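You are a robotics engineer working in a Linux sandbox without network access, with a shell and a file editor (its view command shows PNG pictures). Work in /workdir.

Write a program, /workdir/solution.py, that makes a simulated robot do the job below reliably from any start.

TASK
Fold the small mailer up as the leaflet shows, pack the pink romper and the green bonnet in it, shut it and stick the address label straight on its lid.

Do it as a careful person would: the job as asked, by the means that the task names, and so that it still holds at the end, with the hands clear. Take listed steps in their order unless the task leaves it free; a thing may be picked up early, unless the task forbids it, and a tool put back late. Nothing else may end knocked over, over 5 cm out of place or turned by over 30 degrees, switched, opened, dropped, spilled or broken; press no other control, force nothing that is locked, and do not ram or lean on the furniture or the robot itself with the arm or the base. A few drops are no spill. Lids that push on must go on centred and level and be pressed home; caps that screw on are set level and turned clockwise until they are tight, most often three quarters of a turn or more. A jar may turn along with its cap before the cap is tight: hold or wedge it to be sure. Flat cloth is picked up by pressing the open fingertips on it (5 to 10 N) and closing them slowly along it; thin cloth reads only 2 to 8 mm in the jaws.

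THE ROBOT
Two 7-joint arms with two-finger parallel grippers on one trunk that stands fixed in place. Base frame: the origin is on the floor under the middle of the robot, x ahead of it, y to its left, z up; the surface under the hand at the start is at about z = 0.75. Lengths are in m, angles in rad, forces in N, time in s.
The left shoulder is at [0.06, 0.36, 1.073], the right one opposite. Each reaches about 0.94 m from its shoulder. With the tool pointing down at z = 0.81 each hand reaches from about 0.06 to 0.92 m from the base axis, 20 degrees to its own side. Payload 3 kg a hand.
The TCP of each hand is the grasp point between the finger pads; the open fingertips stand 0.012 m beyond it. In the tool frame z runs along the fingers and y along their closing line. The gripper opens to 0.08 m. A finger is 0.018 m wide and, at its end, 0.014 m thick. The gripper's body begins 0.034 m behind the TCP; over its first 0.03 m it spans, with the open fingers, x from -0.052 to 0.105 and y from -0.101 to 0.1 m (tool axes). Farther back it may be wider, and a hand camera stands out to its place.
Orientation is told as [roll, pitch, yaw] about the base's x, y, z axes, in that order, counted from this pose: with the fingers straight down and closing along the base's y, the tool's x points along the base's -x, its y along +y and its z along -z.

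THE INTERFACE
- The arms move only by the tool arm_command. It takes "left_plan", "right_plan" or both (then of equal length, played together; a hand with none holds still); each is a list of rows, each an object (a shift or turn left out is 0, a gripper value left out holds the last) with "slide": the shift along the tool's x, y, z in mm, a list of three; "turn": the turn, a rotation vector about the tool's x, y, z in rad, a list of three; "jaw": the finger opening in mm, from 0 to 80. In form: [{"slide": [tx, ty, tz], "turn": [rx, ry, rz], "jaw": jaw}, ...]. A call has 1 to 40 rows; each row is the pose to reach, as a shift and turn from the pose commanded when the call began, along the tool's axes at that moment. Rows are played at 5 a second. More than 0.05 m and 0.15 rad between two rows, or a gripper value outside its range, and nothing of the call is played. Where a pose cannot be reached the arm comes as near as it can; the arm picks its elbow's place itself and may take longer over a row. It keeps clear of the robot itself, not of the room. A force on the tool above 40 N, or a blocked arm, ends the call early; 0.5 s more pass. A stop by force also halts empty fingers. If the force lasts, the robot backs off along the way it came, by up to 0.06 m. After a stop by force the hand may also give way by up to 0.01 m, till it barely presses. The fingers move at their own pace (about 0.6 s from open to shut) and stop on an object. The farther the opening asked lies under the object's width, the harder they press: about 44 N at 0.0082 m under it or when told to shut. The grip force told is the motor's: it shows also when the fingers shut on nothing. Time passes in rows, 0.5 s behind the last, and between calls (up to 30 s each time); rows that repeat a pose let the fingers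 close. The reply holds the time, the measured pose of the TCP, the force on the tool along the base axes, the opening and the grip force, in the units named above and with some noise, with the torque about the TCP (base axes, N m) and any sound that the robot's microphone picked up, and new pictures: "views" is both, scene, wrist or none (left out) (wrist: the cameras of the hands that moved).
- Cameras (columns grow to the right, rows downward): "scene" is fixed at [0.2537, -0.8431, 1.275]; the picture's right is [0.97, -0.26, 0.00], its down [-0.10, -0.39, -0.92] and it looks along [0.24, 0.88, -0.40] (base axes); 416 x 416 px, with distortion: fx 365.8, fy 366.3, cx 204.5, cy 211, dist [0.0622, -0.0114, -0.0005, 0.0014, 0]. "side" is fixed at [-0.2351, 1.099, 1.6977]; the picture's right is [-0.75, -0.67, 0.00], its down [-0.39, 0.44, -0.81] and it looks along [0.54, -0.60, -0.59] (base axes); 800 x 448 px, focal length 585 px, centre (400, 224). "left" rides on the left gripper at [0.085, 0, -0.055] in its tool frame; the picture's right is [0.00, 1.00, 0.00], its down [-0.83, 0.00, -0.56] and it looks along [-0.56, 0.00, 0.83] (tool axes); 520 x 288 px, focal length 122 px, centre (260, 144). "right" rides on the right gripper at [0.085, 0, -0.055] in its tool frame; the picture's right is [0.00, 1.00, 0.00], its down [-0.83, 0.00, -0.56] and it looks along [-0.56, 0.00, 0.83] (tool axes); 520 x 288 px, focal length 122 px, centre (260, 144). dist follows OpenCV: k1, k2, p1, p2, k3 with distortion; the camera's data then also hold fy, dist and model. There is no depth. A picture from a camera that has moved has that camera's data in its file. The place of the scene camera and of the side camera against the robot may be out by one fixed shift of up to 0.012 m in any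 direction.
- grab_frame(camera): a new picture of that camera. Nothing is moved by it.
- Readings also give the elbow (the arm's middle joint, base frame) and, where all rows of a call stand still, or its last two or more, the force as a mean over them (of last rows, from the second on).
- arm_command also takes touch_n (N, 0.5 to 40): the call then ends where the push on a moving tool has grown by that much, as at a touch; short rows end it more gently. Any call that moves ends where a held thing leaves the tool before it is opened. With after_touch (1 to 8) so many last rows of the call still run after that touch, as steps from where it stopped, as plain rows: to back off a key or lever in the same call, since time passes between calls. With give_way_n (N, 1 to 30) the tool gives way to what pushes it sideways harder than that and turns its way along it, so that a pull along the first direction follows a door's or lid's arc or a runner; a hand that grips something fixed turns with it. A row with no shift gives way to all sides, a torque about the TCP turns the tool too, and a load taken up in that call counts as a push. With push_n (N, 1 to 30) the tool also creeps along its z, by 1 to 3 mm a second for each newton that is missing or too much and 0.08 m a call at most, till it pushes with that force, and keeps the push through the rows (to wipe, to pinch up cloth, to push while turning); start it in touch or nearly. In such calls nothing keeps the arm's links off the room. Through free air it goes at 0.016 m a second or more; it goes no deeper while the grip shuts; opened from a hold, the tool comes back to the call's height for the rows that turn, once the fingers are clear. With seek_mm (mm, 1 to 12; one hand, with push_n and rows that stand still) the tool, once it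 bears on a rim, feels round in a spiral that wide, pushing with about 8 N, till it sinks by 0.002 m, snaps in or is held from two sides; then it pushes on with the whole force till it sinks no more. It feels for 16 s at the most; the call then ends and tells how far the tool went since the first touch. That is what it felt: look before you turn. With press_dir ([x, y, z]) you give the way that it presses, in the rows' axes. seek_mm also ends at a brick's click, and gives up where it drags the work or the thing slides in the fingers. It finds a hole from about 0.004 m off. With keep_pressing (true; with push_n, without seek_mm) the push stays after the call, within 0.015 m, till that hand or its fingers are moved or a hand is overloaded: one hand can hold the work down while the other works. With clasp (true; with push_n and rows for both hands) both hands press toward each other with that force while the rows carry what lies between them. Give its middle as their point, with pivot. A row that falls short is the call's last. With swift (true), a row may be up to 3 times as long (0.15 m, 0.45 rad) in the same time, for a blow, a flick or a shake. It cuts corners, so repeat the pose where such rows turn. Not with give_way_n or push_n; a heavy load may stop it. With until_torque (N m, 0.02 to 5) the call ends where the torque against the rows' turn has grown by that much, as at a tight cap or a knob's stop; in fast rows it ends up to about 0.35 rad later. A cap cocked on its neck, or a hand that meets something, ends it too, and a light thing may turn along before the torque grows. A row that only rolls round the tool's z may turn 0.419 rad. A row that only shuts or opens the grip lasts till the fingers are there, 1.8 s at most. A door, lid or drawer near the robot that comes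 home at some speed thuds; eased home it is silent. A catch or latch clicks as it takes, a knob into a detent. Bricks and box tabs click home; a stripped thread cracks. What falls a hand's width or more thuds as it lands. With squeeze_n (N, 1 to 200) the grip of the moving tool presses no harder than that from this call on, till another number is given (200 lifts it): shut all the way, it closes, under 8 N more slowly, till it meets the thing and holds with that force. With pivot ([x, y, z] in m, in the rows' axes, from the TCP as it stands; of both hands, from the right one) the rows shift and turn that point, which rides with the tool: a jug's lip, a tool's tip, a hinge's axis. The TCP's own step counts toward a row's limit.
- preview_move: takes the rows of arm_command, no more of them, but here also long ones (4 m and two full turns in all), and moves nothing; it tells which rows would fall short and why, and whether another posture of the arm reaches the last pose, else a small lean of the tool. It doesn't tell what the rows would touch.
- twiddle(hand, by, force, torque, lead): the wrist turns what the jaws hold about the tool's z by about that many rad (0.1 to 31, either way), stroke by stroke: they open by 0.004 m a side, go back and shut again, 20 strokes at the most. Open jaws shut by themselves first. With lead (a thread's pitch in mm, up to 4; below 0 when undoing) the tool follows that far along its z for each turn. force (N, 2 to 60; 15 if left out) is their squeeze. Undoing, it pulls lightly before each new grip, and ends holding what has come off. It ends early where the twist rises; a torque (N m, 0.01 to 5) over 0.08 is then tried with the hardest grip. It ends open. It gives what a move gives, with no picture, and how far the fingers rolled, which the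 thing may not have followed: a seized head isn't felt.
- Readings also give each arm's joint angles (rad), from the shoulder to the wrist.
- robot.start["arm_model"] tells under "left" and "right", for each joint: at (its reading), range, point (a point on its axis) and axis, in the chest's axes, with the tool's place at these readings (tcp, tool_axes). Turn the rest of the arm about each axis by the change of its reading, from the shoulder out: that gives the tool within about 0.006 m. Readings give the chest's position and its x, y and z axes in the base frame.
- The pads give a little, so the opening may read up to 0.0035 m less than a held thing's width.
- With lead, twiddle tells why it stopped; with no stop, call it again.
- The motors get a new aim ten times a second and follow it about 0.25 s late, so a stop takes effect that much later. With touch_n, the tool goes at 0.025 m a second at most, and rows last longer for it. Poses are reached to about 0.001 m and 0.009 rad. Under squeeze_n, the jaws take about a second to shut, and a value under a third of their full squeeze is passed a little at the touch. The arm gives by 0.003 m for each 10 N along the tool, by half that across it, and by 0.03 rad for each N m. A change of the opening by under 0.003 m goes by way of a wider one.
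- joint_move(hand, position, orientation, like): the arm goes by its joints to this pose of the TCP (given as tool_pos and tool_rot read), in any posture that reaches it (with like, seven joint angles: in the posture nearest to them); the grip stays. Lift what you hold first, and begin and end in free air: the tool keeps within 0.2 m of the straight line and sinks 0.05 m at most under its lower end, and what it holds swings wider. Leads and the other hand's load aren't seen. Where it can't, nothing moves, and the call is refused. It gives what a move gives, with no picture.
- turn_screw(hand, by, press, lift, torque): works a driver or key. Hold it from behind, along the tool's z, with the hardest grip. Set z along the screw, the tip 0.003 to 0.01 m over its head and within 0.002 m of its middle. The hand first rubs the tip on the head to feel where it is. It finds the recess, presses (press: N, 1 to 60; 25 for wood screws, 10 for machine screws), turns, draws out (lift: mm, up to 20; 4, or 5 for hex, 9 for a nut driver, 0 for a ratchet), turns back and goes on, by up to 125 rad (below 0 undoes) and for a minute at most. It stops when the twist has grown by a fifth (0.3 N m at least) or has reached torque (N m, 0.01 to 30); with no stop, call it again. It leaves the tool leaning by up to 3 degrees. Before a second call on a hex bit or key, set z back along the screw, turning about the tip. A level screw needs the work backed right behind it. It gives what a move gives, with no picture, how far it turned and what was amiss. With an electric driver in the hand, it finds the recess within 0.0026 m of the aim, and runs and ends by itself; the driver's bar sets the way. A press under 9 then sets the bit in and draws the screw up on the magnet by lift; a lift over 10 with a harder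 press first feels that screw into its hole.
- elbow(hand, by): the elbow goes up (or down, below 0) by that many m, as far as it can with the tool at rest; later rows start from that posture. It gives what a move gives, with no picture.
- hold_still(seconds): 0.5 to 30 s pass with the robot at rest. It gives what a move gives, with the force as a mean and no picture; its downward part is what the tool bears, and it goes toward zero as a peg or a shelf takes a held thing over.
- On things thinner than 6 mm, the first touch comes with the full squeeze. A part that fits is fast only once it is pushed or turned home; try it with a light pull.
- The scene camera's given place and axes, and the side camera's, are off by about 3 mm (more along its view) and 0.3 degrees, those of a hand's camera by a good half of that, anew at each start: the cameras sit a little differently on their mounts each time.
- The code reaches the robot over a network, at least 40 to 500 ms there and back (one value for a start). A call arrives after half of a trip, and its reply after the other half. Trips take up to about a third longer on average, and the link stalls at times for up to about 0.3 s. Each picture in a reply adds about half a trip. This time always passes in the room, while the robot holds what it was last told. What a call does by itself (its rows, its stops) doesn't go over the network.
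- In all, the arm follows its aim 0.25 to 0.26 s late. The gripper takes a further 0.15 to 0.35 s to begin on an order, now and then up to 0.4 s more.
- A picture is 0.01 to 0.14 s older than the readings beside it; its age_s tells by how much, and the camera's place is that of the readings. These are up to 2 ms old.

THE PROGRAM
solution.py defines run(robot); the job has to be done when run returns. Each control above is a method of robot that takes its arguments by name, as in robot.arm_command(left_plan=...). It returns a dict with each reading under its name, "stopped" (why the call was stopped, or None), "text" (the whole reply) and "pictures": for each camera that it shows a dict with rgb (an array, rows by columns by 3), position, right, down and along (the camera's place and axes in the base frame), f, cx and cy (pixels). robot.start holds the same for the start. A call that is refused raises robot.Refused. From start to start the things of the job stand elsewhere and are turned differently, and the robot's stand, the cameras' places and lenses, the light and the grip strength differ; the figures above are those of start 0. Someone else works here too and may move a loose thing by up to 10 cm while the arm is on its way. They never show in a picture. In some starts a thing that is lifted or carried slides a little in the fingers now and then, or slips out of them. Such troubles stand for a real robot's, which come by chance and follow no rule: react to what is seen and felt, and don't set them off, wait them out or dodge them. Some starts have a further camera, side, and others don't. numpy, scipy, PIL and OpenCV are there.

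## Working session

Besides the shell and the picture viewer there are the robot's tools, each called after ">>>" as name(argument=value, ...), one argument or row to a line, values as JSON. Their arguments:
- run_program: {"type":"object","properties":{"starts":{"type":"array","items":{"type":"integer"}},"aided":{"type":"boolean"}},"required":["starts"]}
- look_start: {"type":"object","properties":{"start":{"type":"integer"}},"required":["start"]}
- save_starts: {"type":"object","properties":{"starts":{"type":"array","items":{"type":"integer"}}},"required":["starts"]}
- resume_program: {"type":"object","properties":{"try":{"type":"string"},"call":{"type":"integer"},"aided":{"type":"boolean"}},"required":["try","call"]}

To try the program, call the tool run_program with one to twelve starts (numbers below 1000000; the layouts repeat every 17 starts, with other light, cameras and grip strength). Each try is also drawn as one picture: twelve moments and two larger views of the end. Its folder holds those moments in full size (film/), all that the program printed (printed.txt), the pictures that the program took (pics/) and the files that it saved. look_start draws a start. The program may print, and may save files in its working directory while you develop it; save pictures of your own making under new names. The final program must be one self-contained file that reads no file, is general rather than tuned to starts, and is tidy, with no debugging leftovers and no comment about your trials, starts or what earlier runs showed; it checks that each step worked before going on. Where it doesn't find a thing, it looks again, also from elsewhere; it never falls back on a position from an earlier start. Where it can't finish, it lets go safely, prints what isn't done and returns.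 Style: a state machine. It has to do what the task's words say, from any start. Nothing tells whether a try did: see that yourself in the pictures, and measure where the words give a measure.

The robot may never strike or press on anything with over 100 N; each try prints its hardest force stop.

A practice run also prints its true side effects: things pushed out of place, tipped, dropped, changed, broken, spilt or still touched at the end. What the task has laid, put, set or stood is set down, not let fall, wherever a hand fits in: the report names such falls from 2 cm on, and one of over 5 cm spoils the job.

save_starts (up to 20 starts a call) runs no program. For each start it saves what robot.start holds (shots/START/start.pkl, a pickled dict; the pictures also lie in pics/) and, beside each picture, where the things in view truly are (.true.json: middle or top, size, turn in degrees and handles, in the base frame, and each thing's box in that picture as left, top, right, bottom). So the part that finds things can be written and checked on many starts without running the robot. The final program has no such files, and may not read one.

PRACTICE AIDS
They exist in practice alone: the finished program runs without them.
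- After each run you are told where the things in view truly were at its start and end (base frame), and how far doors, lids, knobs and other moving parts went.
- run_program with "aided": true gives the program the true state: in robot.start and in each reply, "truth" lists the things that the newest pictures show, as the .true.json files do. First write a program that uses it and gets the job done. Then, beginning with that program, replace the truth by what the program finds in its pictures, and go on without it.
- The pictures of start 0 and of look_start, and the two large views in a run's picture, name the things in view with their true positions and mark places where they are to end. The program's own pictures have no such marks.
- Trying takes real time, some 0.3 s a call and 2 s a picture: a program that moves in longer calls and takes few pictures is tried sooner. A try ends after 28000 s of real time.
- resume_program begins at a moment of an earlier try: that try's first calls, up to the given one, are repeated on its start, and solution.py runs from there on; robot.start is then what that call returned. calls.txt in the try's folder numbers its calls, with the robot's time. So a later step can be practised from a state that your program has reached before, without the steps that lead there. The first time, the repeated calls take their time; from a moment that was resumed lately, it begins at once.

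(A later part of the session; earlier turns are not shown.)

>>> run_program(
  starts=[0,3,7,9,5,1],
  aided=true,
)

```text
start 0: the program ran to its end; ended at 547 s after 229 calls; force stops 0; side effects: none; picture: runs/062_start0/film.png
truly, at the start (base frame, m): small mailer middle [0.341, 0.1, 0.751], turned -88.0 degrees; pink romper middle [0.355, 0.414, 0.758], turned -3.0 degrees; small mailer inside top [0.345, 0.101, 0.753], turned -88.0 degrees; green bonnet middle [0.319, 0.537, 0.759], turned 48.0 degrees; address label middle [0.291, -0.298, 0.825], turned -80.0 degrees; bagged navy top middle [0.617, 0.527, 0.782], turned -88.0 degrees; small mailer tuck flap middle [0.577, 0.109, 0.751], turned to -0.0 degrees (shut 90.0, open 0.0); front flap middle [0.879, 0.165, 0.877], turned to 0.0 degrees (shut 0.0, open 90.0); small mailer right lid wing middle [0.505, -0.01, 0.751], turned to 0.0 degrees (shut 90.0, open 0.0); mailer leaflet middle [0.99, 0.108, 1.05], turned -90.0 degrees; small mailer lid middle [0.501, 0.106, 0.751], turned to -0.0 degrees (shut 90.0, open 0.0); bagged checked shirt middle [0.672, 0.541, 0.763], turned -89.0 degrees; front flap middle [0.873, 0.166, 0.793], turned to 0.0 degrees (shut 0.0, open 90.0); small mailer left inner wall middle [0.333, 0.307, 0.751], turned to -0.0 degrees (shut 90.0, open 0.0); small mailer right back ear middle [0.424, -0.018, 0.751], turned to 0.0 degrees (shut 90.0, open 0.0); small mailer left wall top middle [0.335, 0.272, 0.751], turned to -0.0 degrees (shut 90.0, open 0.0)
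truly, at the end (base frame, m): small mailer middle [0.543, 0.035, 0.751], turned -90.0 degrees; pink romper middle [0.539, 0.034, 0.76]; small mailer inside top [0.547, 0.035, 0.753], turned -90.0 degrees; green bonnet middle [0.319, 0.537, 0.759], turned 48.0 degrees; address label middle [0.291, -0.298, 0.825], turned -80.0 degrees; small mailer tuck flap middle [0.6, 0.036, 0.939], turned to 0.1 degrees (shut 90.0, open 0.0); small mailer lid middle [0.597, 0.036, 0.863], turned to 0.3 degrees (shut 90.0, open 0.0); small mailer left lid wing middle [0.596, 0.151, 0.863], turned to 0.2 degrees (shut 90.0, open 0.0); small mailer right lid wing middle [0.597, -0.08, 0.863], turned to -0.1 degrees (shut 90.0, open 0.0); small mailer left wall top middle [0.543, 0.136, 0.817], turned to 89.0 degrees (shut 90.0, open 0.0); small mailer right wall top middle [0.544, -0.065, 0.817], turned to 83.2 degrees (shut 90.0, open 0.0); small mailer left inner wall middle [0.543, 0.132, 0.785], turned to 90.4 degrees (shut 90.0, open 0.0); small mailer front wall middle [0.494, 0.035, 0.784], turned to 89.5 degrees (shut 90.0, open 0.0); small mailer left outer wall middle [0.543, 0.139, 0.784], turned to 89.6 degrees (shut 90.0, open 0.0); small mailer back wall middle [0.593, 0.036, 0.784], turned to 87.2 degrees (shut 90.0, open 0.0); small mailer left front ear middle [0.515, 0.135, 0.783], turned to 89.4 degrees (shut 90.0, open 0.0)
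truly, parts that move: small mailer tuck flap turns from 90 (shut) to 0 (open) degrees: -0 at the start, -0.5 to 2.9 on the way, 0.1 at the end; front flap turns from 0 (shut) to 90 (open) degrees: 0 at the start, 0 to 0 on the way, 0 at the end; small mailer right lid wing turns from 90 (shut) to 0 (open) degrees: 0 at the start, -0.1 to 0.1 on the way, -0.1 at the end; small mailer lid turns from 90 (shut) to 0 (open) degrees: -0 at the start, -0 to 11.3 on the way, 0.3 at the end; front flap turns from 0 (shut) to 90 (open) degrees: 0 at the start, 0 to 0 on the way, 0 at the end; small mailer left inner wall turns from 90 (shut) to 0 (open) degrees: -0 at the start, -0 to 108.8 on the way, 90.4 at the end; small mailer right back ear turns from 90 (shut) to 0 (open) degrees: 0 at the start, -1.2 to 132.8 on the way, 89.4 at the end; small mailer left wall top turns from 90 (shut) to 0 (open) degrees: -0 at the start, -0.6 to 99.1 on the way, 89 at the end
olution.py", line 1628, in packed
    note('   PACKED %s %.0f %s' % (colour, got, [(np.round(box.from_base(np.array(t['centre']) * 1000)).tolist(), t['yaw'] - 90, t['tilt'], t['foot_top_z']) for n, t in self.T.items() if n in ('pink romper', 'green bonnet')]))
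                                                                                                                  ~^^^^^^^
KeyError: 'yaw'

END pack_romper t=547 wall=1422

start 3: the program ran to its end; ended at 136 s after 70 calls; force stops 0; side effects: order box flap is still touched; order box left inner is still touched; picture: runs/062_start3/film.png
truly, at the start (base frame, m): small mailer middle [0.397, -0.1, 0.751], turned -90.0 degrees; pink romper middle [0.43, 0.205, 0.758], turned 0.0 degrees; small mailer inside top [0.401, -0.1, 0.753], turned -90.0 degrees; green bonnet middle [0.431, 0.336, 0.759], turned -73.0 degrees; address label middle [0.355, -0.489, 0.825], turned -83.0 degrees; small mailer right lid wing middle [0.557, -0.216, 0.751], turned to 0.0 degrees (shut 90.0, open 0.0); small mailer right back ear middle [0.476, -0.221, 0.751], turned to 0.0 degrees (shut 90.0, open 0.0); bagged navy top middle [0.667, 0.327, 0.782], turned -88.0 degrees; small mailer right wall top middle [0.397, -0.272, 0.751], turned to -0.0 degrees (shut 90.0, open 0.0); small mailer right inner wall middle [0.397, -0.307, 0.751], turned to -0.0 degrees (shut 90.0, open 0.0); small mailer right outer wall middle [0.397, -0.236, 0.751], turned to -0.0 degrees (shut 90.0, open 0.0); small mailer left inner wall middle [0.397, 0.107, 0.751], turned to -0.0 degrees (shut 90.0, open 0.0); small mailer left back ear middle [0.476, 0.021, 0.751], turned to 0.0 degrees (shut 90.0, open 0.0); small mailer left lid wing middle [0.557, 0.016, 0.751], turned to 0.0 degrees (shut 90.0, open 0.0); small mailer left wall top middle [0.397, 0.072, 0.751], turned to -0.0 degrees (shut 90.0, open 0.0); small mailer lid middle [0.557, -0.1, 0.751], turned to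 -0.0 degrees (shut 90.0, open 0.0)
truly, at the end (base frame, m): small mailer middle [0.35, -0.1, 0.752], turned -91.0 degrees; pink romper middle [0.43, 0.205, 0.758], turned 0.0 degrees; small mailer inside top [0.354, -0.1, 0.753], turned -91.0 degrees; green bonnet middle [0.431, 0.336, 0.759], turned -73.0 degrees; address label middle [0.355, -0.489, 0.825], turned -83.0 degrees; small mailer left inner wall middle [0.352, 0.107, 0.751], turned to 0.7 degrees (shut 90.0, open 0.0); small mailer left wall top middle [0.352, 0.072, 0.751], turned to -0.7 degrees (shut 90.0, open 0.0); small mailer tuck flap middle [0.391, -0.1, 0.939], turned to 3.2 degrees (shut 90.0, open 0.0); small mailer left outer wall middle [0.351, 0.036, 0.752], turned to -0.0 degrees (shut 90.0, open 0.0); small mailer left back ear middle [0.402, 0.021, 0.782], turned to 0.1 degrees (shut 90.0, open 0.0); small mailer left front ear middle [0.298, 0.022, 0.782], turned to -1.1 degrees (shut 90.0, open 0.0); small mailer lid middle [0.399, -0.1, 0.863], turned to 8.6 degrees (shut 90.0, open 0.0); small mailer left lid wing middle [0.4, 0.015, 0.863], turned to 0.1 degrees (shut 90.0, open 0.0); small mailer right lid wing middle [0.397, -0.216, 0.863], turned to 0.3 degrees (shut 90.0, open 0.0); small mailer back wall middle [0.4, -0.1, 0.784], turned to 86.1 degrees (shut 90.0, open 0.0); small mailer front wall middle [0.297, -0.099, 0.783], turned to 81.6 degrees (shut 90.0, open 0.0)
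truly, parts that move: small mailer right lid wing turns from 90 (shut) to 0 (open) degrees: 0 at the start, 0 to 0.3 on the way, 0.3 at the end; small mailer right back ear turns from 90 (shut) to 0 (open) degrees: 0 at the start, 0 to 0.3 on the way, 0.3 at the end; small mailer right wall top turns from 90 (shut) to 0 (open) degrees: -0 at the start, -0 to -0 on the way, -0 at the end; small mailer right inner wall turns from 90 (shut) to 0 (open) degrees: -0 at the start, -0 to -0 on the way, 0 at the end; small mailer right outer wall turns from 90 (shut) to 0 (open) degrees: -0 at the start, -0 to 0.6 on the way, 0.1 at the end; small mailer left inner wall turns from 90 (shut) to 0 (open) degrees: -0 at the start, -0 to 0.7 on the way, 0.7 at the end; small mailer left back ear turns from 90 (shut) to 0 (open) degrees: 0 at the start, 0 to 0.1 on the way, 0.1 at the end; small mailer left lid wing turns from 90 (shut) to 0 (open) degrees: 0 at the start, 0 to 0.1 on the way, 0.1 at the end
TROUBLE raise_back 67 a hand could not reach its place
END raise_back t=134 wall=289

start 7: the program ran to its end; ended at 123 s after 70 calls; force stops 0; side effects: order box left inner is still touched; order box flap is still touched; picture: runs/062_start7/film.png
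truly, at the start (base frame, m): small mailer middle [0.418, 0.049, 0.751], turned -90.0 degrees; pink romper middle [0.431, 0.367, 0.758], turned 4.0 degrees; small mailer inside top [0.422, 0.049, 0.753], turned -90.0 degrees; green bonnet middle [0.388, 0.493, 0.759], turned -75.0 degrees; address label middle [0.372, -0.328, 0.825], turned -76.0 degrees; small mailer left inner wall middle [0.418, 0.256, 0.751], turned to -0.0 degrees (shut 90.0, open 0.0); small mailer left wall top middle [0.418, 0.221, 0.751], turned to -0.0 degrees (shut 90.0, open 0.0); small mailer left outer wall middle [0.418, 0.185, 0.751], turned to -0.0 degrees (shut 90.0, open 0.0); small mailer left back ear middle [0.497, 0.17, 0.751], turned to 0.0 degrees (shut 90.0, open 0.0); small mailer left front ear middle [0.338, 0.171, 0.751], turned to -0.0 degrees (shut 90.0, open 0.0); small mailer left lid wing middle [0.578, 0.165, 0.751], turned to 0.0 degrees (shut 90.0, open 0.0); small mailer right outer wall middle [0.417, -0.087, 0.751], turned to -0.0 degrees (shut 90.0, open 0.0); small mailer right front ear middle [0.338, -0.071, 0.751], turned to -0.0 degrees (shut 90.0, open 0.0); small mailer right wall top middle [0.417, -0.122, 0.751], turned to -0.0 degrees (shut 90.0, open 0.0); small mailer right back ear middle [0.497, -0.072, 0.751], turned to 0.0 degrees (shut 90.0, open 0.0); small mailer front wall middle [0.337, 0.05, 0.751], turned to 0.0 degrees (shut 90.0, open 0.0)
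truly, at the end (base frame, m): small mailer middle [0.35, 0.049, 0.752], turned -90.0 degrees; pink romper middle [0.431, 0.367, 0.758], turned 4.0 degrees; small mailer inside top [0.354, 0.049, 0.753], turned -90.0 degrees; green bonnet middle [0.388, 0.493, 0.759], turned -75.0 degrees; address label middle [0.372, -0.328, 0.825], turned -76.0 degrees; small mailer left inner wall middle [0.35, 0.256, 0.751], turned to 0.7 degrees (shut 90.0, open 0.0); small mailer tuck flap middle [0.424, 0.049, 0.937], turned to 3.2 degrees (shut 90.0, open 0.0); small mailer left wall top middle [0.35, 0.221, 0.751], turned to -0.7 degrees (shut 90.0, open 0.0); small mailer left outer wall middle [0.35, 0.185, 0.752], turned to 0.1 degrees (shut 90.0, open 0.0); small mailer left front ear middle [0.297, 0.17, 0.782], turned to -0.9 degrees (shut 90.0, open 0.0); small mailer left back ear middle [0.406, 0.17, 0.782], turned to 0.3 degrees (shut 90.0, open 0.0); small mailer lid middle [0.419, 0.049, 0.861], turned to 8.8 degrees (shut 90.0, open 0.0); small mailer left lid wing middle [0.419, 0.165, 0.861], turned to 0.3 degrees (shut 90.0, open 0.0); small mailer right lid wing middle [0.419, -0.067, 0.861], turned to 0.1 degrees (shut 90.0, open 0.0); small mailer back wall middle [0.406, 0.049, 0.783], turned to 75.7 degrees (shut 90.0, open 0.0); small mailer front wall middle [0.297, 0.049, 0.784], turned to 81.9 degrees (shut 90.0, open 0.0)
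truly, parts that move: small mailer left inner wall turns from 90 (shut) to 0 (open) degrees: -0 at the start, -0 to 0.7 on the way, 0.7 at the end; small mailer left wall top turns from 90 (shut) to 0 (open) degrees: -0 at the start, -0.7 to -0 on the way, -0.7 at the end; small mailer left outer wall turns from 90 (shut) to 0 (open) degrees: -0 at the start, -0 to 0.4 on the way, 0.1 at the end; small mailer left back ear turns from 90 (shut) to 0 (open) degrees: 0 at the start, 0 to 0.3 on the way, 0.3 at the end; small mailer left front ear turns from 90 (shut) to 0 (open) degrees: -0 at the start, -5.9 to -0 on the way, -0.9 at the end; small mailer left lid wing turns from 90 (shut) to 0 (open) degrees: 0 at the start, 0 to 0.3 on the way, 0.3 at the end; small mailer right outer wall turns from 90 (shut) to 0 (open) degrees: -0 at the start, -0 to -0 on the way, 0 at the end; small mailer right front ear turns from 90 (shut) to 0 (open) degrees: -0 at the start, -3.6 to -0 on the way, -1.1 at the end
TROUBLE raise_back 67 a hand could not reach its place
END raise_back t=122 wall=260

start 9: the program ran to its end; ended at 136 s after 70 calls; force stops 0; side effects: order box flap is still touched; order box left inner is still touched; picture: runs/062_start9/film.png
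truly, at the start (base frame, m): small mailer middle [0.488, -0.049, 0.751], turned -91.0 degrees; pink romper middle [0.526, 0.274, 0.758], turned 7.0 degrees; small mailer inside top [0.492, -0.049, 0.753], turned -91.0 degrees; green bonnet middle [0.495, 0.393, 0.759], turned 9.0 degrees; address label middle [0.458, -0.452, 0.825], turned -81.0 degrees; small mailer left inner wall middle [0.492, 0.158, 0.751], turned to -0.0 degrees (shut 90.0, open 0.0); small mailer left wall top middle [0.491, 0.123, 0.751], turned to -0.0 degrees (shut 90.0, open 0.0); small mailer left outer wall middle [0.49, 0.087, 0.751], turned to -0.0 degrees (shut 90.0, open 0.0); small mailer left back ear middle [0.57, 0.071, 0.751], turned to 0.0 degrees (shut 90.0, open 0.0); small mailer right back ear middle [0.565, -0.171, 0.751], turned to 0.0 degrees (shut 90.0, open 0.0); small mailer right lid wing middle [0.646, -0.167, 0.751], turned to 0.0 degrees (shut 90.0, open 0.0); small mailer left front ear middle [0.411, 0.074, 0.751], turned to -0.0 degrees (shut 90.0, open 0.0); small mailer right wall top middle [0.485, -0.221, 0.751], turned to -0.0 degrees (shut 90.0, open 0.0); small mailer right inner wall middle [0.484, -0.256, 0.751], turned to -0.0 degrees (shut 90.0, open 0.0); small mailer right outer wall middle [0.485, -0.185, 0.751], turned to -0.0 degrees (shut 90.0, open 0.0); small mailer left lid wing middle [0.65, 0.064, 0.751], turned to 0.0 degrees (shut 90.0, open 0.0)
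truly, at the end (base frame, m): small mailer middle [0.451, -0.048, 0.752], turned -91.0 degrees; pink romper middle [0.526, 0.274, 0.758], turned 7.0 degrees; small mailer inside top [0.455, -0.048, 0.753], turned -91.0 degrees; green bonnet middle [0.495, 0.393, 0.759], turned 9.0 degrees; address label middle [0.458, -0.452, 0.825], turned -81.0 degrees; small mailer tuck flap middle [0.393, -0.047, 0.905], turned to 3.1 degrees (shut 90.0, open 0.0); small mailer left inner wall middle [0.455, 0.159, 0.751], turned to 0.7 degrees (shut 90.0, open 0.0); small mailer left wall top middle [0.454, 0.124, 0.751], turned to -0.6 degrees (shut 90.0, open 0.0); small mailer left outer wall middle [0.454, 0.088, 0.752], turned to -0.0 degrees (shut 90.0, open 0.0); small mailer left back ear middle [0.487, 0.072, 0.779], turned to 0.1 degrees (shut 90.0, open 0.0); small mailer lid middle [0.44, -0.048, 0.846], turned to 8.2 degrees (shut 90.0, open 0.0); small mailer left front ear middle [0.4, 0.074, 0.782], turned to -1.1 degrees (shut 90.0, open 0.0); small mailer left lid wing middle [0.442, 0.068, 0.845], turned to 0.1 degrees (shut 90.0, open 0.0); small mailer front wall middle [0.398, -0.047, 0.783], turned to 81.7 degrees (shut 90.0, open 0.0); small mailer right lid wing middle [0.438, -0.164, 0.845], turned to 0.3 degrees (shut 90.0, open 0.0); small mailer back wall middle [0.484, -0.049, 0.78], turned to 118.9 degrees (shut 90.0, open 0.0)
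truly, parts that move: small mailer left inner wall turns from 90 (shut) to 0 (open) degrees: -0 at the start, -0 to 0.7 on the way, 0.7 at the end; small mailer left wall top turns from 90 (shut) to 0 (open) degrees: -0 at the start, -0.6 to -0 on the way, -0.6 at the end; small mailer left outer wall turns from 90 (shut) to 0 (open) degrees: -0 at the start, -0 to 0.1 on the way, -0 at the end; small mailer left back ear turns from 90 (shut) to 0 (open) degrees: 0 at the start, 0 to 0.1 on the way, 0.1 at the end; small mailer right back ear turns from 90 (shut) to 0 (open) degrees: 0 at the start, 0 to 0.3 on the way, 0.3 at the end; small mailer right lid wing turns from 90 (shut) to 0 (open) degrees: 0 at the start, 0 to 0.3 on the way, 0.3 at the end; small mailer left front ear turns from 90 (shut) to 0 (open) degrees: -0 at the start, -3.3 to -0 on the way, -1.1 at the end; small mailer right wall top turns from 90 (shut) to 0 (open) degrees: -0 at the start, -0 to -0 on the way, -0 at the end
TROUBLE raise_back 67 a hand could not reach its place
END raise_back t=135 wall=284

start 5: the program ran to its end; ended at 479 s after 214 calls; force stops 0; side effects: none; picture: runs/062_start5/film.png
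truly, at the start (base frame, m): small mailer middle [0.547, -0.1, 0.751], turned -90.0 degrees; pink romper middle [0.591, 0.241, 0.758], turned 6.0 degrees; small mailer inside top [0.551, -0.1, 0.753], turned -90.0 degrees; green bonnet middle [0.513, 0.367, 0.759], turned -85.0 degrees; address label middle [0.547, -0.46, 0.825], turned -90.0 degrees; small mailer right inner wall middle [0.547, -0.307, 0.751], turned to -0.0 degrees (shut 90.0, open 0.0); small mailer right wall top middle [0.547, -0.272, 0.751], turned to -0.0 degrees (shut 90.0, open 0.0); small mailer right back ear middle [0.626, -0.221, 0.751], turned to 0.0 degrees (shut 90.0, open 0.0); small mailer right outer wall middle [0.547, -0.236, 0.751], turned to -0.0 degrees (shut 90.0, open 0.0); label feeder middle [0.59, -0.46, 0.787], turned -90.0 degrees; small mailer right lid wing middle [0.707, -0.216, 0.751], turned to 0.0 degrees (shut 90.0, open 0.0); small mailer right front ear middle [0.467, -0.221, 0.751], turned to -0.0 degrees (shut 90.0, open 0.0); small mailer left inner wall middle [0.547, 0.107, 0.751], turned to -0.0 degrees (shut 90.0, open 0.0); bagged navy top middle [0.817, 0.327, 0.782], turned -88.0 degrees; small mailer left wall top middle [0.547, 0.072, 0.751], turned to -0.0 degrees (shut 90.0, open 0.0); small mailer left back ear middle [0.626, 0.021, 0.751], turned to 0.0 degrees (shut 90.0, open 0.0)
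truly, at the end (base frame, m): small mailer middle [0.557, -0.108, 0.751], turned -89.0 degrees; pink romper middle [0.557, -0.103, 0.76]; small mailer inside top [0.561, -0.108, 0.753], turned -89.0 degrees; green bonnet middle [0.513, 0.367, 0.759], turned -85.0 degrees; address label middle [0.547, -0.46, 0.825], turned -90.0 degrees; small mailer tuck flap middle [0.613, -0.107, 0.939], turned to 0.5 degrees (shut 90.0, open 0.0); small mailer lid middle [0.611, -0.107, 0.863], turned to 0.4 degrees (shut 90.0, open 0.0); small mailer left lid wing middle [0.609, 0.008, 0.863], turned to 0.0 degrees (shut 90.0, open 0.0); small mailer right lid wing middle [0.612, -0.223, 0.863], turned to 0.2 degrees (shut 90.0, open 0.0); small mailer left wall top middle [0.556, -0.008, 0.817], turned to 84.8 degrees (shut 90.0, open 0.0); small mailer right wall top middle [0.558, -0.208, 0.817], turned to 83.3 degrees (shut 90.0, open 0.0); small mailer left inner wall middle [0.556, -0.011, 0.785], turned to 94.6 degrees (shut 90.0, open 0.0); small mailer front wall middle [0.508, -0.108, 0.784], turned to 89.0 degrees (shut 90.0, open 0.0); small mailer left outer wall middle [0.556, -0.004, 0.784], turned to 89.6 degrees (shut 90.0, open 0.0); small mailer left front ear middle [0.528, -0.008, 0.783], turned to 89.4 degrees (shut 90.0, open 0.0); small mailer left back ear middle [0.585, -0.007, 0.783], turned to 89.4 degrees (shut 90.0, open 0.0)
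truly, parts that move: small mailer right inner wall turns from 90 (shut) to 0 (open) degrees: -0 at the start, -0 to 109.8 on the way, 96 at the end; small mailer right wall top turns from 90 (shut) to 0 (open) degrees: -0 at the start, -0 to 92.5 on the way, 83.3 at the end; small mailer right back ear turns from 90 (shut) to 0 (open) degrees: 0 at the start, -1.2 to 136.2 on the way, 89.4 at the end; small mailer right outer wall turns from 90 (shut) to 0 (open) degrees: -0 at the start, -0 to 90.4 on the way, 89.6 at the end; small mailer right lid wing turns from 90 (shut) to 0 (open) degrees: 0 at the start, 0 to 0.3 on the way, 0.2 at the end; small mailer right front ear turns from 90 (shut) to 0 (open) degrees: -0 at the start, -5.2 to 137 on the way, 89.4 at the end; small mailer left inner wall turns from 90 (shut) to 0 (open) degrees: -0 at the start, -0 to 109.5 on the way, 94.6 at the end; small mailer left wall top turns from 90 (shut) to 0 (open) degrees: -0 at the start, -0.6 to 99 on the way, 84.8 at the end
olution.py", line 1628, in packed
    note('   PACKED %s %.0f %s' % (colour, got, [(np.round(box.from_base(np.array(t['centre']) * 1000)).tolist(), t['yaw'] - 90, t['tilt'], t['foot_top_z']) for n, t in self.T.items() if n in ('pink romper', 'green bonnet')]))
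                                                                                                                  ~^^^^^^^
KeyError: 'yaw'

END pack_romper t=479 wall=1184

start 1: the program ran to its end; ended at 121 s after 69 calls; force stops 0; side effects: order box left inner is still touched; picture: runs/062_start1/film.png
truly, at the start (base frame, m): small mailer middle [0.597, -0.05, 0.751], turned -90.0 degrees; pink romper middle [0.627, 0.27, 0.758], turned -7.0 degrees; small mailer inside top [0.601, -0.05, 0.753], turned -90.0 degrees; green bonnet middle [0.606, 0.399, 0.759], turned 82.0 degrees; address label middle [0.585, -0.407, 0.825], turned -111.0 degrees; small mailer right inner wall middle [0.597, -0.257, 0.751], turned to -0.0 degrees (shut 90.0, open 0.0); small mailer right wall top middle [0.597, -0.222, 0.751], turned to -0.0 degrees (shut 90.0, open 0.0); small mailer right outer wall middle [0.597, -0.186, 0.751], turned to -0.0 degrees (shut 90.0, open 0.0); small mailer right back ear middle [0.676, -0.171, 0.751], turned to 0.0 degrees (shut 90.0, open 0.0); label feeder middle [0.625, -0.422, 0.787], turned -111.0 degrees; small mailer right lid wing middle [0.757, -0.166, 0.751], turned to 0.0 degrees (shut 90.0, open 0.0); small mailer right front ear middle [0.518, -0.171, 0.751], turned to -0.0 degrees (shut 90.0, open 0.0); small mailer left inner wall middle [0.597, 0.157, 0.751], turned to -0.0 degrees (shut 90.0, open 0.0); small mailer back wall middle [0.678, -0.05, 0.751], turned to -0.0 degrees (shut 90.0, open 0.0); small mailer left wall top middle [0.597, 0.122, 0.751], turned to -0.0 degrees (shut 90.0, open 0.0); small mailer lid middle [0.757, -0.05, 0.751], turned to -0.0 degrees (shut 90.0, open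 0.0)
truly, at the end (base frame, m): small mailer middle [0.548, -0.05, 0.752], turned -90.0 degrees; pink romper middle [0.627, 0.27, 0.758], turned -7.0 degrees; small mailer inside top [0.552, -0.05, 0.753], turned -90.0 degrees; green bonnet middle [0.606, 0.399, 0.759], turned 82.0 degrees; address label middle [0.585, -0.407, 0.825], turned -111.0 degrees; small mailer left inner wall middle [0.549, 0.157, 0.751], turned to 0.4 degrees (shut 90.0, open 0.0); small mailer left wall top middle [0.549, 0.122, 0.751], turned to -0.3 degrees (shut 90.0, open 0.0); small mailer left outer wall middle [0.549, 0.086, 0.751], turned to -0.0 degrees (shut 90.0, open 0.0); small mailer left front ear middle [0.495, 0.071, 0.782], turned to -1.1 degrees (shut 90.0, open 0.0); small mailer left back ear middle [0.625, 0.07, 0.766], turned to 0.1 degrees (shut 90.0, open 0.0); small mailer tuck flap middle [0.763, -0.051, 0.839], turned to -0.0 degrees (shut 90.0, open 0.0); small mailer left lid wing middle [0.696, 0.065, 0.803], turned to 0.1 degrees (shut 90.0, open 0.0); small mailer lid middle [0.696, -0.051, 0.803], turned to 0.5 degrees (shut 90.0, open 0.0); small mailer front wall middle [0.495, -0.05, 0.783], turned to 81.5 degrees (shut 90.0, open 0.0); small mailer back wall middle [0.626, -0.051, 0.767], turned to 27.4 degrees (shut 90.0, open 0.0); small mailer right lid wing middle [0.695, -0.167, 0.803], turned to 0.3 degrees (shut 90.0, open 0.0)
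truly, parts that move: small mailer right inner wall turns from 90 (shut) to 0 (open) degrees: -0 at the start, -0 to -0 on the way, -0 at the end; small mailer right wall top turns from 90 (shut) to 0 (open) degrees: -0 at the start, -0 to -0 on the way, -0 at the end; small mailer right outer wall turns from 90 (shut) to 0 (open) degrees: -0 at the start, -0 to 0.4 on the way, 0.1 at the end; small mailer right back ear turns from 90 (shut) to 0 (open) degrees: 0 at the start, 0 to 0.3 on the way, 0.3 at the end; small mailer right lid wing turns from 90 (shut) to 0 (open) degrees: 0 at the start, 0 to 0.4 on the way, 0.3 at the end; small mailer right front ear turns from 90 (shut) to 0 (open) degrees: -0 at the start, -4.8 to -0 on the way, -1 at the end; small mailer left inner wall turns from 90 (shut) to 0 (open) degrees: -0 at the start, -0 to 0.4 on the way, 0.4 at the end; small mailer back wall turns from 90 (shut) to 0 (open) degrees: -0 at the start, -0 to 69.3 on the way, 27.4 at the end
TROUBLE raise_back 66 a hand could not reach its place
END raise_back t=120 wall=236
```

```bash
cd /workdir && for s in 3 7 9 1; do echo "--- $s"; sed -n '/== raise_back/,$p' runs/062_start$s/trace.txt | cut -c1-330; done
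```

```text
--- 3
== raise_back call 58 t=114 wall 238
59 t120 raise_back:1140  L(26.4 191.4 67.4)F(-0 0 0)w65.9
60 t122 raise_back:1141  L(-0.1 192.0 11.1)F(0 1 -0)w65.9  [ba27 fr82 lfe-1 rfe-1 box(351 -100 3) y0 t3]
61 t124 raise_back:1142  L(-0.4 191.9 5.1)F(1 -1 16)w65.9  [ba27 fr82 lfe-1 rfe-1 box(351 -100 1) y0 t0]
62 t125 raise_back:1143  L(-0.4 191.9 5.1)F(1 -1 20)w65.9
   LOOK 63 0.4s err(-1.3 -0.3 -0.2) mis 0.008/0.009 ba+1  true(350.6 -99.8 -0.3) ba27 fr82 lfe-1 rfe-1 box(351 -100 1) y0 t0
66 t130 raise_back:1147  l(0.7 192.2 5.0)F(1 -1 21)w65.9 R(272.0 25.6 71.1)F(0 0 1)w0.0  [ba27 fr82 lfe-1 box(351 -100 1) y0 t0]
67 t134 raise_back:1148  l(0.5 192.2 5.0)F(1 0 20)w65.9 R(50.7 25.5 197.2)F(1 1 -0)w0.0 | right hand out of reach, approached as far as the arm can: row 18 (row 18: the arm would meet the other arm; short by 0.012 m and 0.035 rad)  [ba86 fr82 lfe-1 li1 lt-1 li9 tu3 box(350 -100 1) y-1 t0]
!! TROUBLE a hand could not reach its place
   ba86 fr82 lfe-1 li1 lt-1 li9 tu3 box(350 -100 1) y-1 t0
--- 7
== raise_back call 58 t=105 wall 216
59 t110 raise_back:1140  L(26.5 189.9 66.7)F(1 -0 0)w66.0
60 t112 raise_back:1141  L(0.7 189.8 10.0)F(-1 -0 0)w66.0  [ba27 fr82 lfe-1 rfe-1 box(351 49 3) y0 t3]
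61 t114 raise_back:1142  L(1.1 190.2 5.2)F(-2 0 18)w66.0  [ba27 fr82 lfe-1 rfe-1 box(351 49 1) y0 t0]
62 t115 raise_back:1143  L(1.1 190.2 5.2)F(-2 -0 19)w66.0
   LOOK 63 0.4s err(-0.6 -0.8 -0.1) mis 0.007/0.007 ba+1  true(350.6 48.9 0.2) ba27 fr82 lfe-1 rfe-1 box(351 49 1) y0 t0
66 t119 raise_back:1147  l(1.4 191.2 5.2)F(-2 -0 19)w66.0 R(273.0 0.8 70.9)F(-0 -0 1)w0.0  [ba27 fr82 lfe-1 box(351 49 1) y0 t0]
67 t122 raise_back:1148  l(1.4 191.2 5.2)F(-2 -1 19)w66.0 R(86.2 -0.2 196.7)F(1 0 0)w0.0 | right hand out of reach, approached as far as the arm can: row 15 (row 15: the arm would meet the other arm; short by 0.005 m and 0.0 rad)  [ba76 fr82 lfe-1 li1 lt-1 li9 tu3 box(350 49 1) y0 t0]
!! TROUBLE a hand could not reach its place
   ba76 fr82 lfe-1 li1 lt-1 li9 tu3 box(350 49 1) y0 t0
--- 9
== raise_back call 58 t=114 wall 228
59 t119 raise_back:1140  L(25.5 191.8 67.6)F(0 -0 0)w65.4
60 t121 raise_back:1141  L(-0.4 191.2 10.6)F(0 -1 0)w65.4  [ba28 fr82 lfe-1 rfe-1 box(452 -48 3) y-1 t3]
61 t123 raise_back:1142  L(-0.5 190.9 5.3)F(-2 -1 12)w65.4  [ba28 fr82 lfe-1 rfe-1 box(452 -48 1) y-1 t0]
62 t125 raise_back:1143  L(-0.5 190.9 5.1)F(-6 1 23)w65.4
   LOOK 63 0.4s err(-0.0 -0.8 -0.0) mis 0.011/0.010 ba+1  true(451.6 -48.1 -0.9) ba28 fr82 lfe-1 rfe-1 box(452 -48 1) y-1 t0
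66 t129 raise_back:1147  l(0.1 191.4 5.1)F(-5 0 20)w65.4 R(270.9 1.1 73.3)F(-1 0 0)w0.0  [ba28 fr82 lfe-1 box(452 -48 1) y-1 t0]
67 t135 raise_back:1148  l(0.3 191.3 5.1)F(-4 -0 20)w65.4 R(-53.5 -0.3 160.3)F(0 -1 1)w0.0 | right hand out of reach, approached as far as the arm can: row 26 (row 26: the arm would meet the other arm; short by 0.01 m and 0.0 rad)  [ba119 fr82 lfe-1 li1 li8 tu3 box(451 -48 1) y-1 t0]
!! TROUBLE a hand could not reach its place
   ba119 fr82 lfe-1 li1 li8 tu3 box(451 -48 1) y-1 t0
--- 1
== raise_back call 58 t=105 wall 205
59 t111 raise_back:1140  L(29.3 190.6 68.0)F(-0 0 -0)w66.1
60 t113 raise_back:1141  L(-0.2 191.0 10.9)F(1 -0 -0)w66.1  [ba27 fr82 lfe-1 rfe-1 box(548 -50 3) y0 t3]
61 t115 raise_back:1142  L(-0.1 190.7 5.3)F(-2 -0 8)w66.0  [ba27 fr82 lfe-1 rfe-1 box(548 -50 0) y0 t0]
62 t116 raise_back:1143  L(-0.1 190.8 5.0)F(-6 1 20)w66.0  [ba27 fr82 lfe-1 rfe-1 box(548 -50 1) y0 t0]
   LOOK 63 0.4s err(-0.6 -1.0 -0.3) mis 0.013/0.011 ba+0  true(548.3 -50.3 -0.5) ba27 fr82 lfe-1 rfe-1 box(548 -50 1) y0 t0
66 t120 raise_back:1147  l(-0.0 191.8 5.0)F(-5 0 19)w66.0 R(256.7 -4.2 185.2)F(1 -0 1)w0.0 | right hand out of reach, approached as far as the arm can: row 9 (row 9: the arm is stretched; short by 0.011 m and 0.0 rad)  [ba27 fr82 lfe-1 box(548 -50 1) y0 t0]
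!! TROUBLE a hand could not reach its place
   ba27 fr82 lfe-1 box(548 -50 1) y0 t0
```

```bash
cd /workdir && grep -h -E "LOOK|CAL|==|GARM" runs/062_start0/trace.txt | cut -c1-200; echo; grep -h -E "LOOK|CAL|==|GARM" runs/062_start5/trace.txt | cut -c1-200; for s in 3 7 9 1; do grep -h -E "LOOK|CAL" runs/062_start$s/trace.txt | cut -c1-90; done
```

```text
== survey call 0 t=0 wall 0
   CAL err -0.7 -0.3 -0.0
== overhang call 12 t=14 wall 27
   LOOK 14 0.3s err(-0.4 -0.1 -0.0) mis 0.000/0.000   true(340.9 100.3 2.0)  box(341 100 0) y2 t0
   LOOK 21 0.4s err(-0.3 -0.1 -0.1) mis 0.002/0.002   true(299.7 101.3 -0.1)  box(300 101 1) y0 t0
== crease_back call 23 t=28 wall 59
   LOOK 34 0.7s err(-0.4 -0.3 -0.2) mis 0.057/0.058 fl+1 ba+1  true(299.5 101.0 0.0) ba30 fr1 li1 box(306 101 25) y0 t30
== raise_front call 36 t=53 wall 108
   LOOK 41 0.5s err(-0.0 -0.6 -0.1) mis 0.060/0.061   true(298.2 100.8 0.0) ba28 fr1 box(298 101 0) y0 t0
   LOOK 56 0.5s err(-1.7 -0.6 0.2) mis 0.004/0.006 fr-2 fl+2  true(299.7 99.6 0.3) lfe-1 rfe-1 box(305 100 23) y0 t28
== raise_back call 58 t=112 wall 227
   LOOK 63 0.6s err(-0.0 -0.8 -0.5) mis 0.008/0.008 ba+1  true(299.3 99.7 0.7) ba27 fr82 lfe-1 li1 box(299 100 1) y0 t0
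   LOOK 77 0.7s err(-0.8 -0.9 0.2) mis 0.003/0.003 fr+1 ba+1  true(298.5 100.2 0.0) lbe-1 li1 rbe-1 tu2 box(298 100 0) y0 t0
== fold_right call 79 t=180 wall 375
   LOOK 92 0.7s err(-1.0 -0.4 -0.2) mis 0.000/0.000 fr-0 ba-4  true(538.0 99.0 0.0) lbe-1 lfe-1 rbe-1 rfe-1 tu1 box(538 99 0) y0 t0
   LOOK 104 0.4s err(-0.9 -0.6 -0.2) mis 0.003/0.001 ba-0  true(536.7 100.2 -0.1) ba76 fr77 lbe-1 lfe-1 li1 rfe-1 box(537 100 1) y0 t0
   LOOK 120 0.8s err(0.9 -0.5 -0.2) mis 0.010/0.004 ba+1 rfe+5 rbe+0  true(537.3 100.9 0.1) ba63 fr77 lbe-1 lfe-1 rfe78 box(537 101 1) y0 t0
   LOOK 127 0.3s err(-0.4 -0.1 0.1) mis 0.003/0.002 ro+2  true(540.1 102.0 0.0) fr77 lbe-1 lo1 lt1 rbe74 rfe78 ri7 ro39 rt8 box(540 102 1) y0 t0
   LOOK 154 0.9s err(-3.4 1.1 -0.5) mis 0.000/0.014 fr+2 ba+1 ro-2 FALLBACK  true(540.0 110.2 0.0) lbe-1 rbe89 rfe89 ri96 ro90 rt83 box(540 110 0) y0 t0
== fold_left call 156 t=362 wall 941
   LOOK 166 0.5s err(1.4 0.7 0.1) mis 0.002/0.003 ba+1  true(535.7 38.8 0.1) ba91 fr84 rbe89 rfe89 ri96 ro90 rt83 box(536 39 1) y0 t1
   LOOK 182 0.7s err(2.2 0.6 0.4) mis 0.003/0.001 ba+2 lfe+0 lbe+1  true(536.7 38.6 -0.5) ba90 fr82 li1 rbe89 rfe89 ri96 ro90 rt83 box(537 39 1) y0 t0
   LOOK 189 0.6s err(1.7 0.7 0.5) mis 0.019/0.024 lo+2  true(540.1 36.9 -0.5) fr83 lfe81 li7 lo39 lt8 rbe89 rfe89 ri96 ro90 rt83 box(540 37 1) y0 t0
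   LOOK 211 0.8s err(0.1 -0.7 0.5) mis 0.000/0.000 fr+3 ba-2 lo-1  true(543.3 35.3 0.3) lfe89 li90 lo90 lt89 rbe89 rfe89 ri96 ro90 rt83 box(543 35 0) y0 t0
== pack_romper call 213 t=510 wall 1326
   GARMENT pink got [353. 414. -93.] true ([0.355, 0.414, 0.758], -93.0, 0)
   GARMENT pink got [358. 418. -93.] true ([0.355, 0.414, 0.758], -93.0, 0)

== survey call 0 t=0 wall 0
   CAL err -0.9 0.0 0.0
== overhang call 12 t=10 wall 17
   LOOK 14 0.3s err(-0.3 -0.2 0.1) mis 0.001/0.001   true(547.0 -100.0 0.0)  box(547 -100 0) y0 t0
   LOOK 21 0.4s err(-0.7 0.0 0.2) mis 0.000/0.000   true(501.0 -100.3 0.0)  box(501 -100 1) y0 t0
== crease_back call 23 t=23 wall 42
   LOOK 34 1.0s err(-1.4 0.2 0.2) mis 0.052/0.053 fl+1 ba+1  true(500.5 -100.8 0.0) ba30 fr1 box(507 -101 25) y0 t30
== raise_front call 36 t=45 wall 87
   LOOK 41 0.8s err(-1.0 -0.7 0.1) mis 0.053/0.056   true(498.8 -100.0 0.0) ba28 fr1 box(499 -100 0) y0 t0
   LOOK 56 0.9s err(-3.3 0.4 0.2) mis 0.003/0.006 fr+5 fl+3 FALLBACK  true(500.3 -99.6 -0.6) fr82 lfe-1 rfe-1 box(506 -100 24) y0 t28
== raise_back call 58 t=101 wall 202
   LOOK 63 0.3s err(-1.3 -0.4 -0.0) mis 0.006/0.006 ba+0  true(499.7 -99.8 -0.7) ba28 fr82 lfe-1 rfe-1 box(500 -100 1) y-1 t0
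   LOOK 77 0.4s err(-0.8 0.6 0.4) mis 0.001/0.001 fr-1 ba+1  true(499.0 -100.0 -1.0) lbe-1 lfe-1 rbe-1 rfe-1 tu2 box(499 -100 0) y-1 t0
== fold_right call 79 t=162 wall 328
   LOOK 89 0.4s err(-1.1 0.5 0.0) mis 0.013/0.016 ba+0  true(555.4 -101.1 -0.2) ba76 fr78 lbe-1 lfe-1 li1 rfe-1 box(555 -101 1) y0 t0
   LOOK 105 0.6s err(0.2 -0.4 0.1) mis 0.025/0.022 ba+0 rfe+2 rbe+1  true(555.3 -100.8 0.1) ba70 fr78 lbe-1 lfe-1 rfe81 box(555 -101 1) y0 t0
   LOOK 112 0.3s err(-0.1 0.8 0.1) mis 0.010/0.010 ro+2  true(557.1 -101.9 0.5) fr78 lbe-1 lfe-1 lo1 lt1 rbe76 rfe81 ri7 ro40 rt8 box(557 -102 1) y0 t0
   LOOK 139 0.7s err(0.1 1.7 -0.2) mis 0.005/0.026 fr-4 ba+3 ro+1  true(555.1 -95.9 1.0) lbe-1 lfe-1 rbe89 rfe89 ri96 ro90 rt84 box(555 -96 0) y1 t0
== fold_left call 141 t=309 wall 735
   LOOK 151 0.4s err(-1.5 -1.3 -0.5) mis 0.018/0.021 ba+1  true(555.4 -101.9 0.2) ba91 fr83 rbe89 rfe89 ri96 ro90 rt84 box(555 -102 1) y0 t0
   LOOK 167 0.7s err(0.2 -0.4 0.1) mis 0.029/0.027 ba+1 lfe+0 lbe+0  true(556.3 -101.9 -0.1) ba91 fr82 li1 rbe89 rfe89 ri96 ro90 rt84 box(556 -102 0) y0 t0
   LOOK 174 0.9s err(-0.1 -0.3 0.4) mis 0.042/0.022 lo+2  true(556.9 -104.7 0.0) fr83 lfe83 li6 lo39 lt7 rbe89 rfe89 ri96 ro90 rt84 box(557 -105 2) y0 t1
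   LOOK 196 0.7s err(-0.5 1.2 0.1) mis 0.006/0.006 fr+3 ba-1 lo+0  true(557.0 -107.7 0.6) lfe89 li95 lo90 lt85 rfe89 ri96 ro90 rt83 box(557 -108 0) y1 t0
== pack_romper call 198 t=449 wall 1117
   GARMENT pink got [584. 242. -85.] true ([0.591, 0.241, 0.758], -84.0, 0)
   GARMENT pink got [590. 244. -86.] true ([0.591, 0.241, 0.758], -84.0, 0)
   CAL err -1.4 0.1 0.0
   LOOK 14 0.3s err(-0.6 0.1 0.1) mis 0.004/0.004   true(397.0 -100.0 0.0)  box(397 -100 0
   LOOK 21 0.4s err(-0.9 0.1 0.0) mis 0.001/0.001   true(350.7 -100.4 0.1)  box(351 -100 1
   LOOK 34 1.0s err(-0.9 -0.3 0.1) mis 0.059/0.060 fl+0 ba+1  true(350.3 -100.2 0.0) ba30 
   LOOK 41 0.4s err(-0.7 -1.1 0.1) mis 0.013/0.011   true(349.2 -100.0 0.0) ba28 fr1 box(3
   LOOK 56 0.5s err(-3.2 0.4 0.0) mis 0.005/0.012 fr-11 fl+3 FALLBACK  true(351.0 -99.8 -0
   LOOK 63 0.4s err(-1.3 -0.3 -0.2) mis 0.008/0.009 ba+1  true(350.6 -99.8 -0.3) ba27 fr82
   CAL err -0.3 0.1 -0.0
   LOOK 14 0.2s err(0.3 0.4 -0.1) mis 0.000/0.001   true(417.6 49.4 -0.2)  box(418 49 0) y
   LOOK 21 0.2s err(-0.1 0.3 -0.1) mis 0.001/0.001   true(352.0 49.3 0.0)  box(352 49 1) y
   LOOK 34 0.9s err(-0.4 0.7 -0.1) mis 0.063/0.063 fl+1 ba+1  true(351.5 49.0 0.0) ba30 fr
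   LOOK 41 0.5s err(-0.2 0.6 -0.1) mis 0.068/0.073   true(350.2 49.0 0.0) ba28 fr1 box(350
   LOOK 56 0.5s err(-2.5 0.1 -0.2) mis 0.006/0.009 fr-6 fl+3 FALLBACK  true(351.8 49.1 0.5
   LOOK 63 0.4s err(-0.6 -0.8 -0.1) mis 0.007/0.007 ba+1  true(350.6 48.9 0.2) ba27 fr82 l
   CAL err -0.4 0.6 -0.1
   LOOK 14 0.3s err(0.0 0.5 -0.0) mis 0.001/0.001   true(488.0 -49.0 -1.0)  box(488 -49 0)
   LOOK 21 0.2s err(0.2 0.4 0.1) mis 0.001/0.001   true(451.3 -49.3 -0.1)  box(451 -49 1) 
   LOOK 34 0.7s err(-1.4 -0.4 0.0) mis 0.058/0.058 fl+1 ba+2  true(451.3 -48.8 -0.2) ba30 
   LOOK 41 0.8s err(-1.2 -0.8 0.0) mis 0.042/0.044   true(450.4 -48.4 -0.3) ba28 fr1 box(4
   LOOK 56 0.5s err(-2.7 0.4 0.1) mis 0.009/0.009 fr-10 fl+3 FALLBACK  true(452.5 -48.3 -0
   LOOK 63 0.4s err(-0.0 -0.8 -0.0) mis 0.011/0.010 ba+1  true(451.6 -48.1 -0.9) ba28 fr82
   CAL err 0.0 -0.9 -0.0
   LOOK 14 0.2s err(0.3 -0.9 -0.0) mis 0.001/0.001   true(597.0 -50.0 0.0)  box(597 -50 0)
   LOOK 21 0.3s err(0.2 -1.0 0.1) mis 0.000/0.000   true(549.6 -50.4 0.2)  box(550 -50 1) 
   LOOK 34 1.2s err(-0.4 -0.6 0.1) mis 0.065/0.065 fl+0 ba+1  true(548.3 -51.0 0.2) ba30 f
   LOOK 41 0.7s err(-0.4 -0.4 0.0) mis 0.051/0.054   true(547.6 -50.8 0.2) ba28 fr1 box(54
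   LOOK 56 0.9s err(-1.8 -0.3 0.0) mis 0.016/0.016 fr-6 fl+2 FALLBACK  true(549.0 -50.3 -0
   LOOK 63 0.4s err(-0.6 -1.0 -0.3) mis 0.013/0.011 ba+0  true(548.3 -50.3 -0.5) ba27 fr82
```

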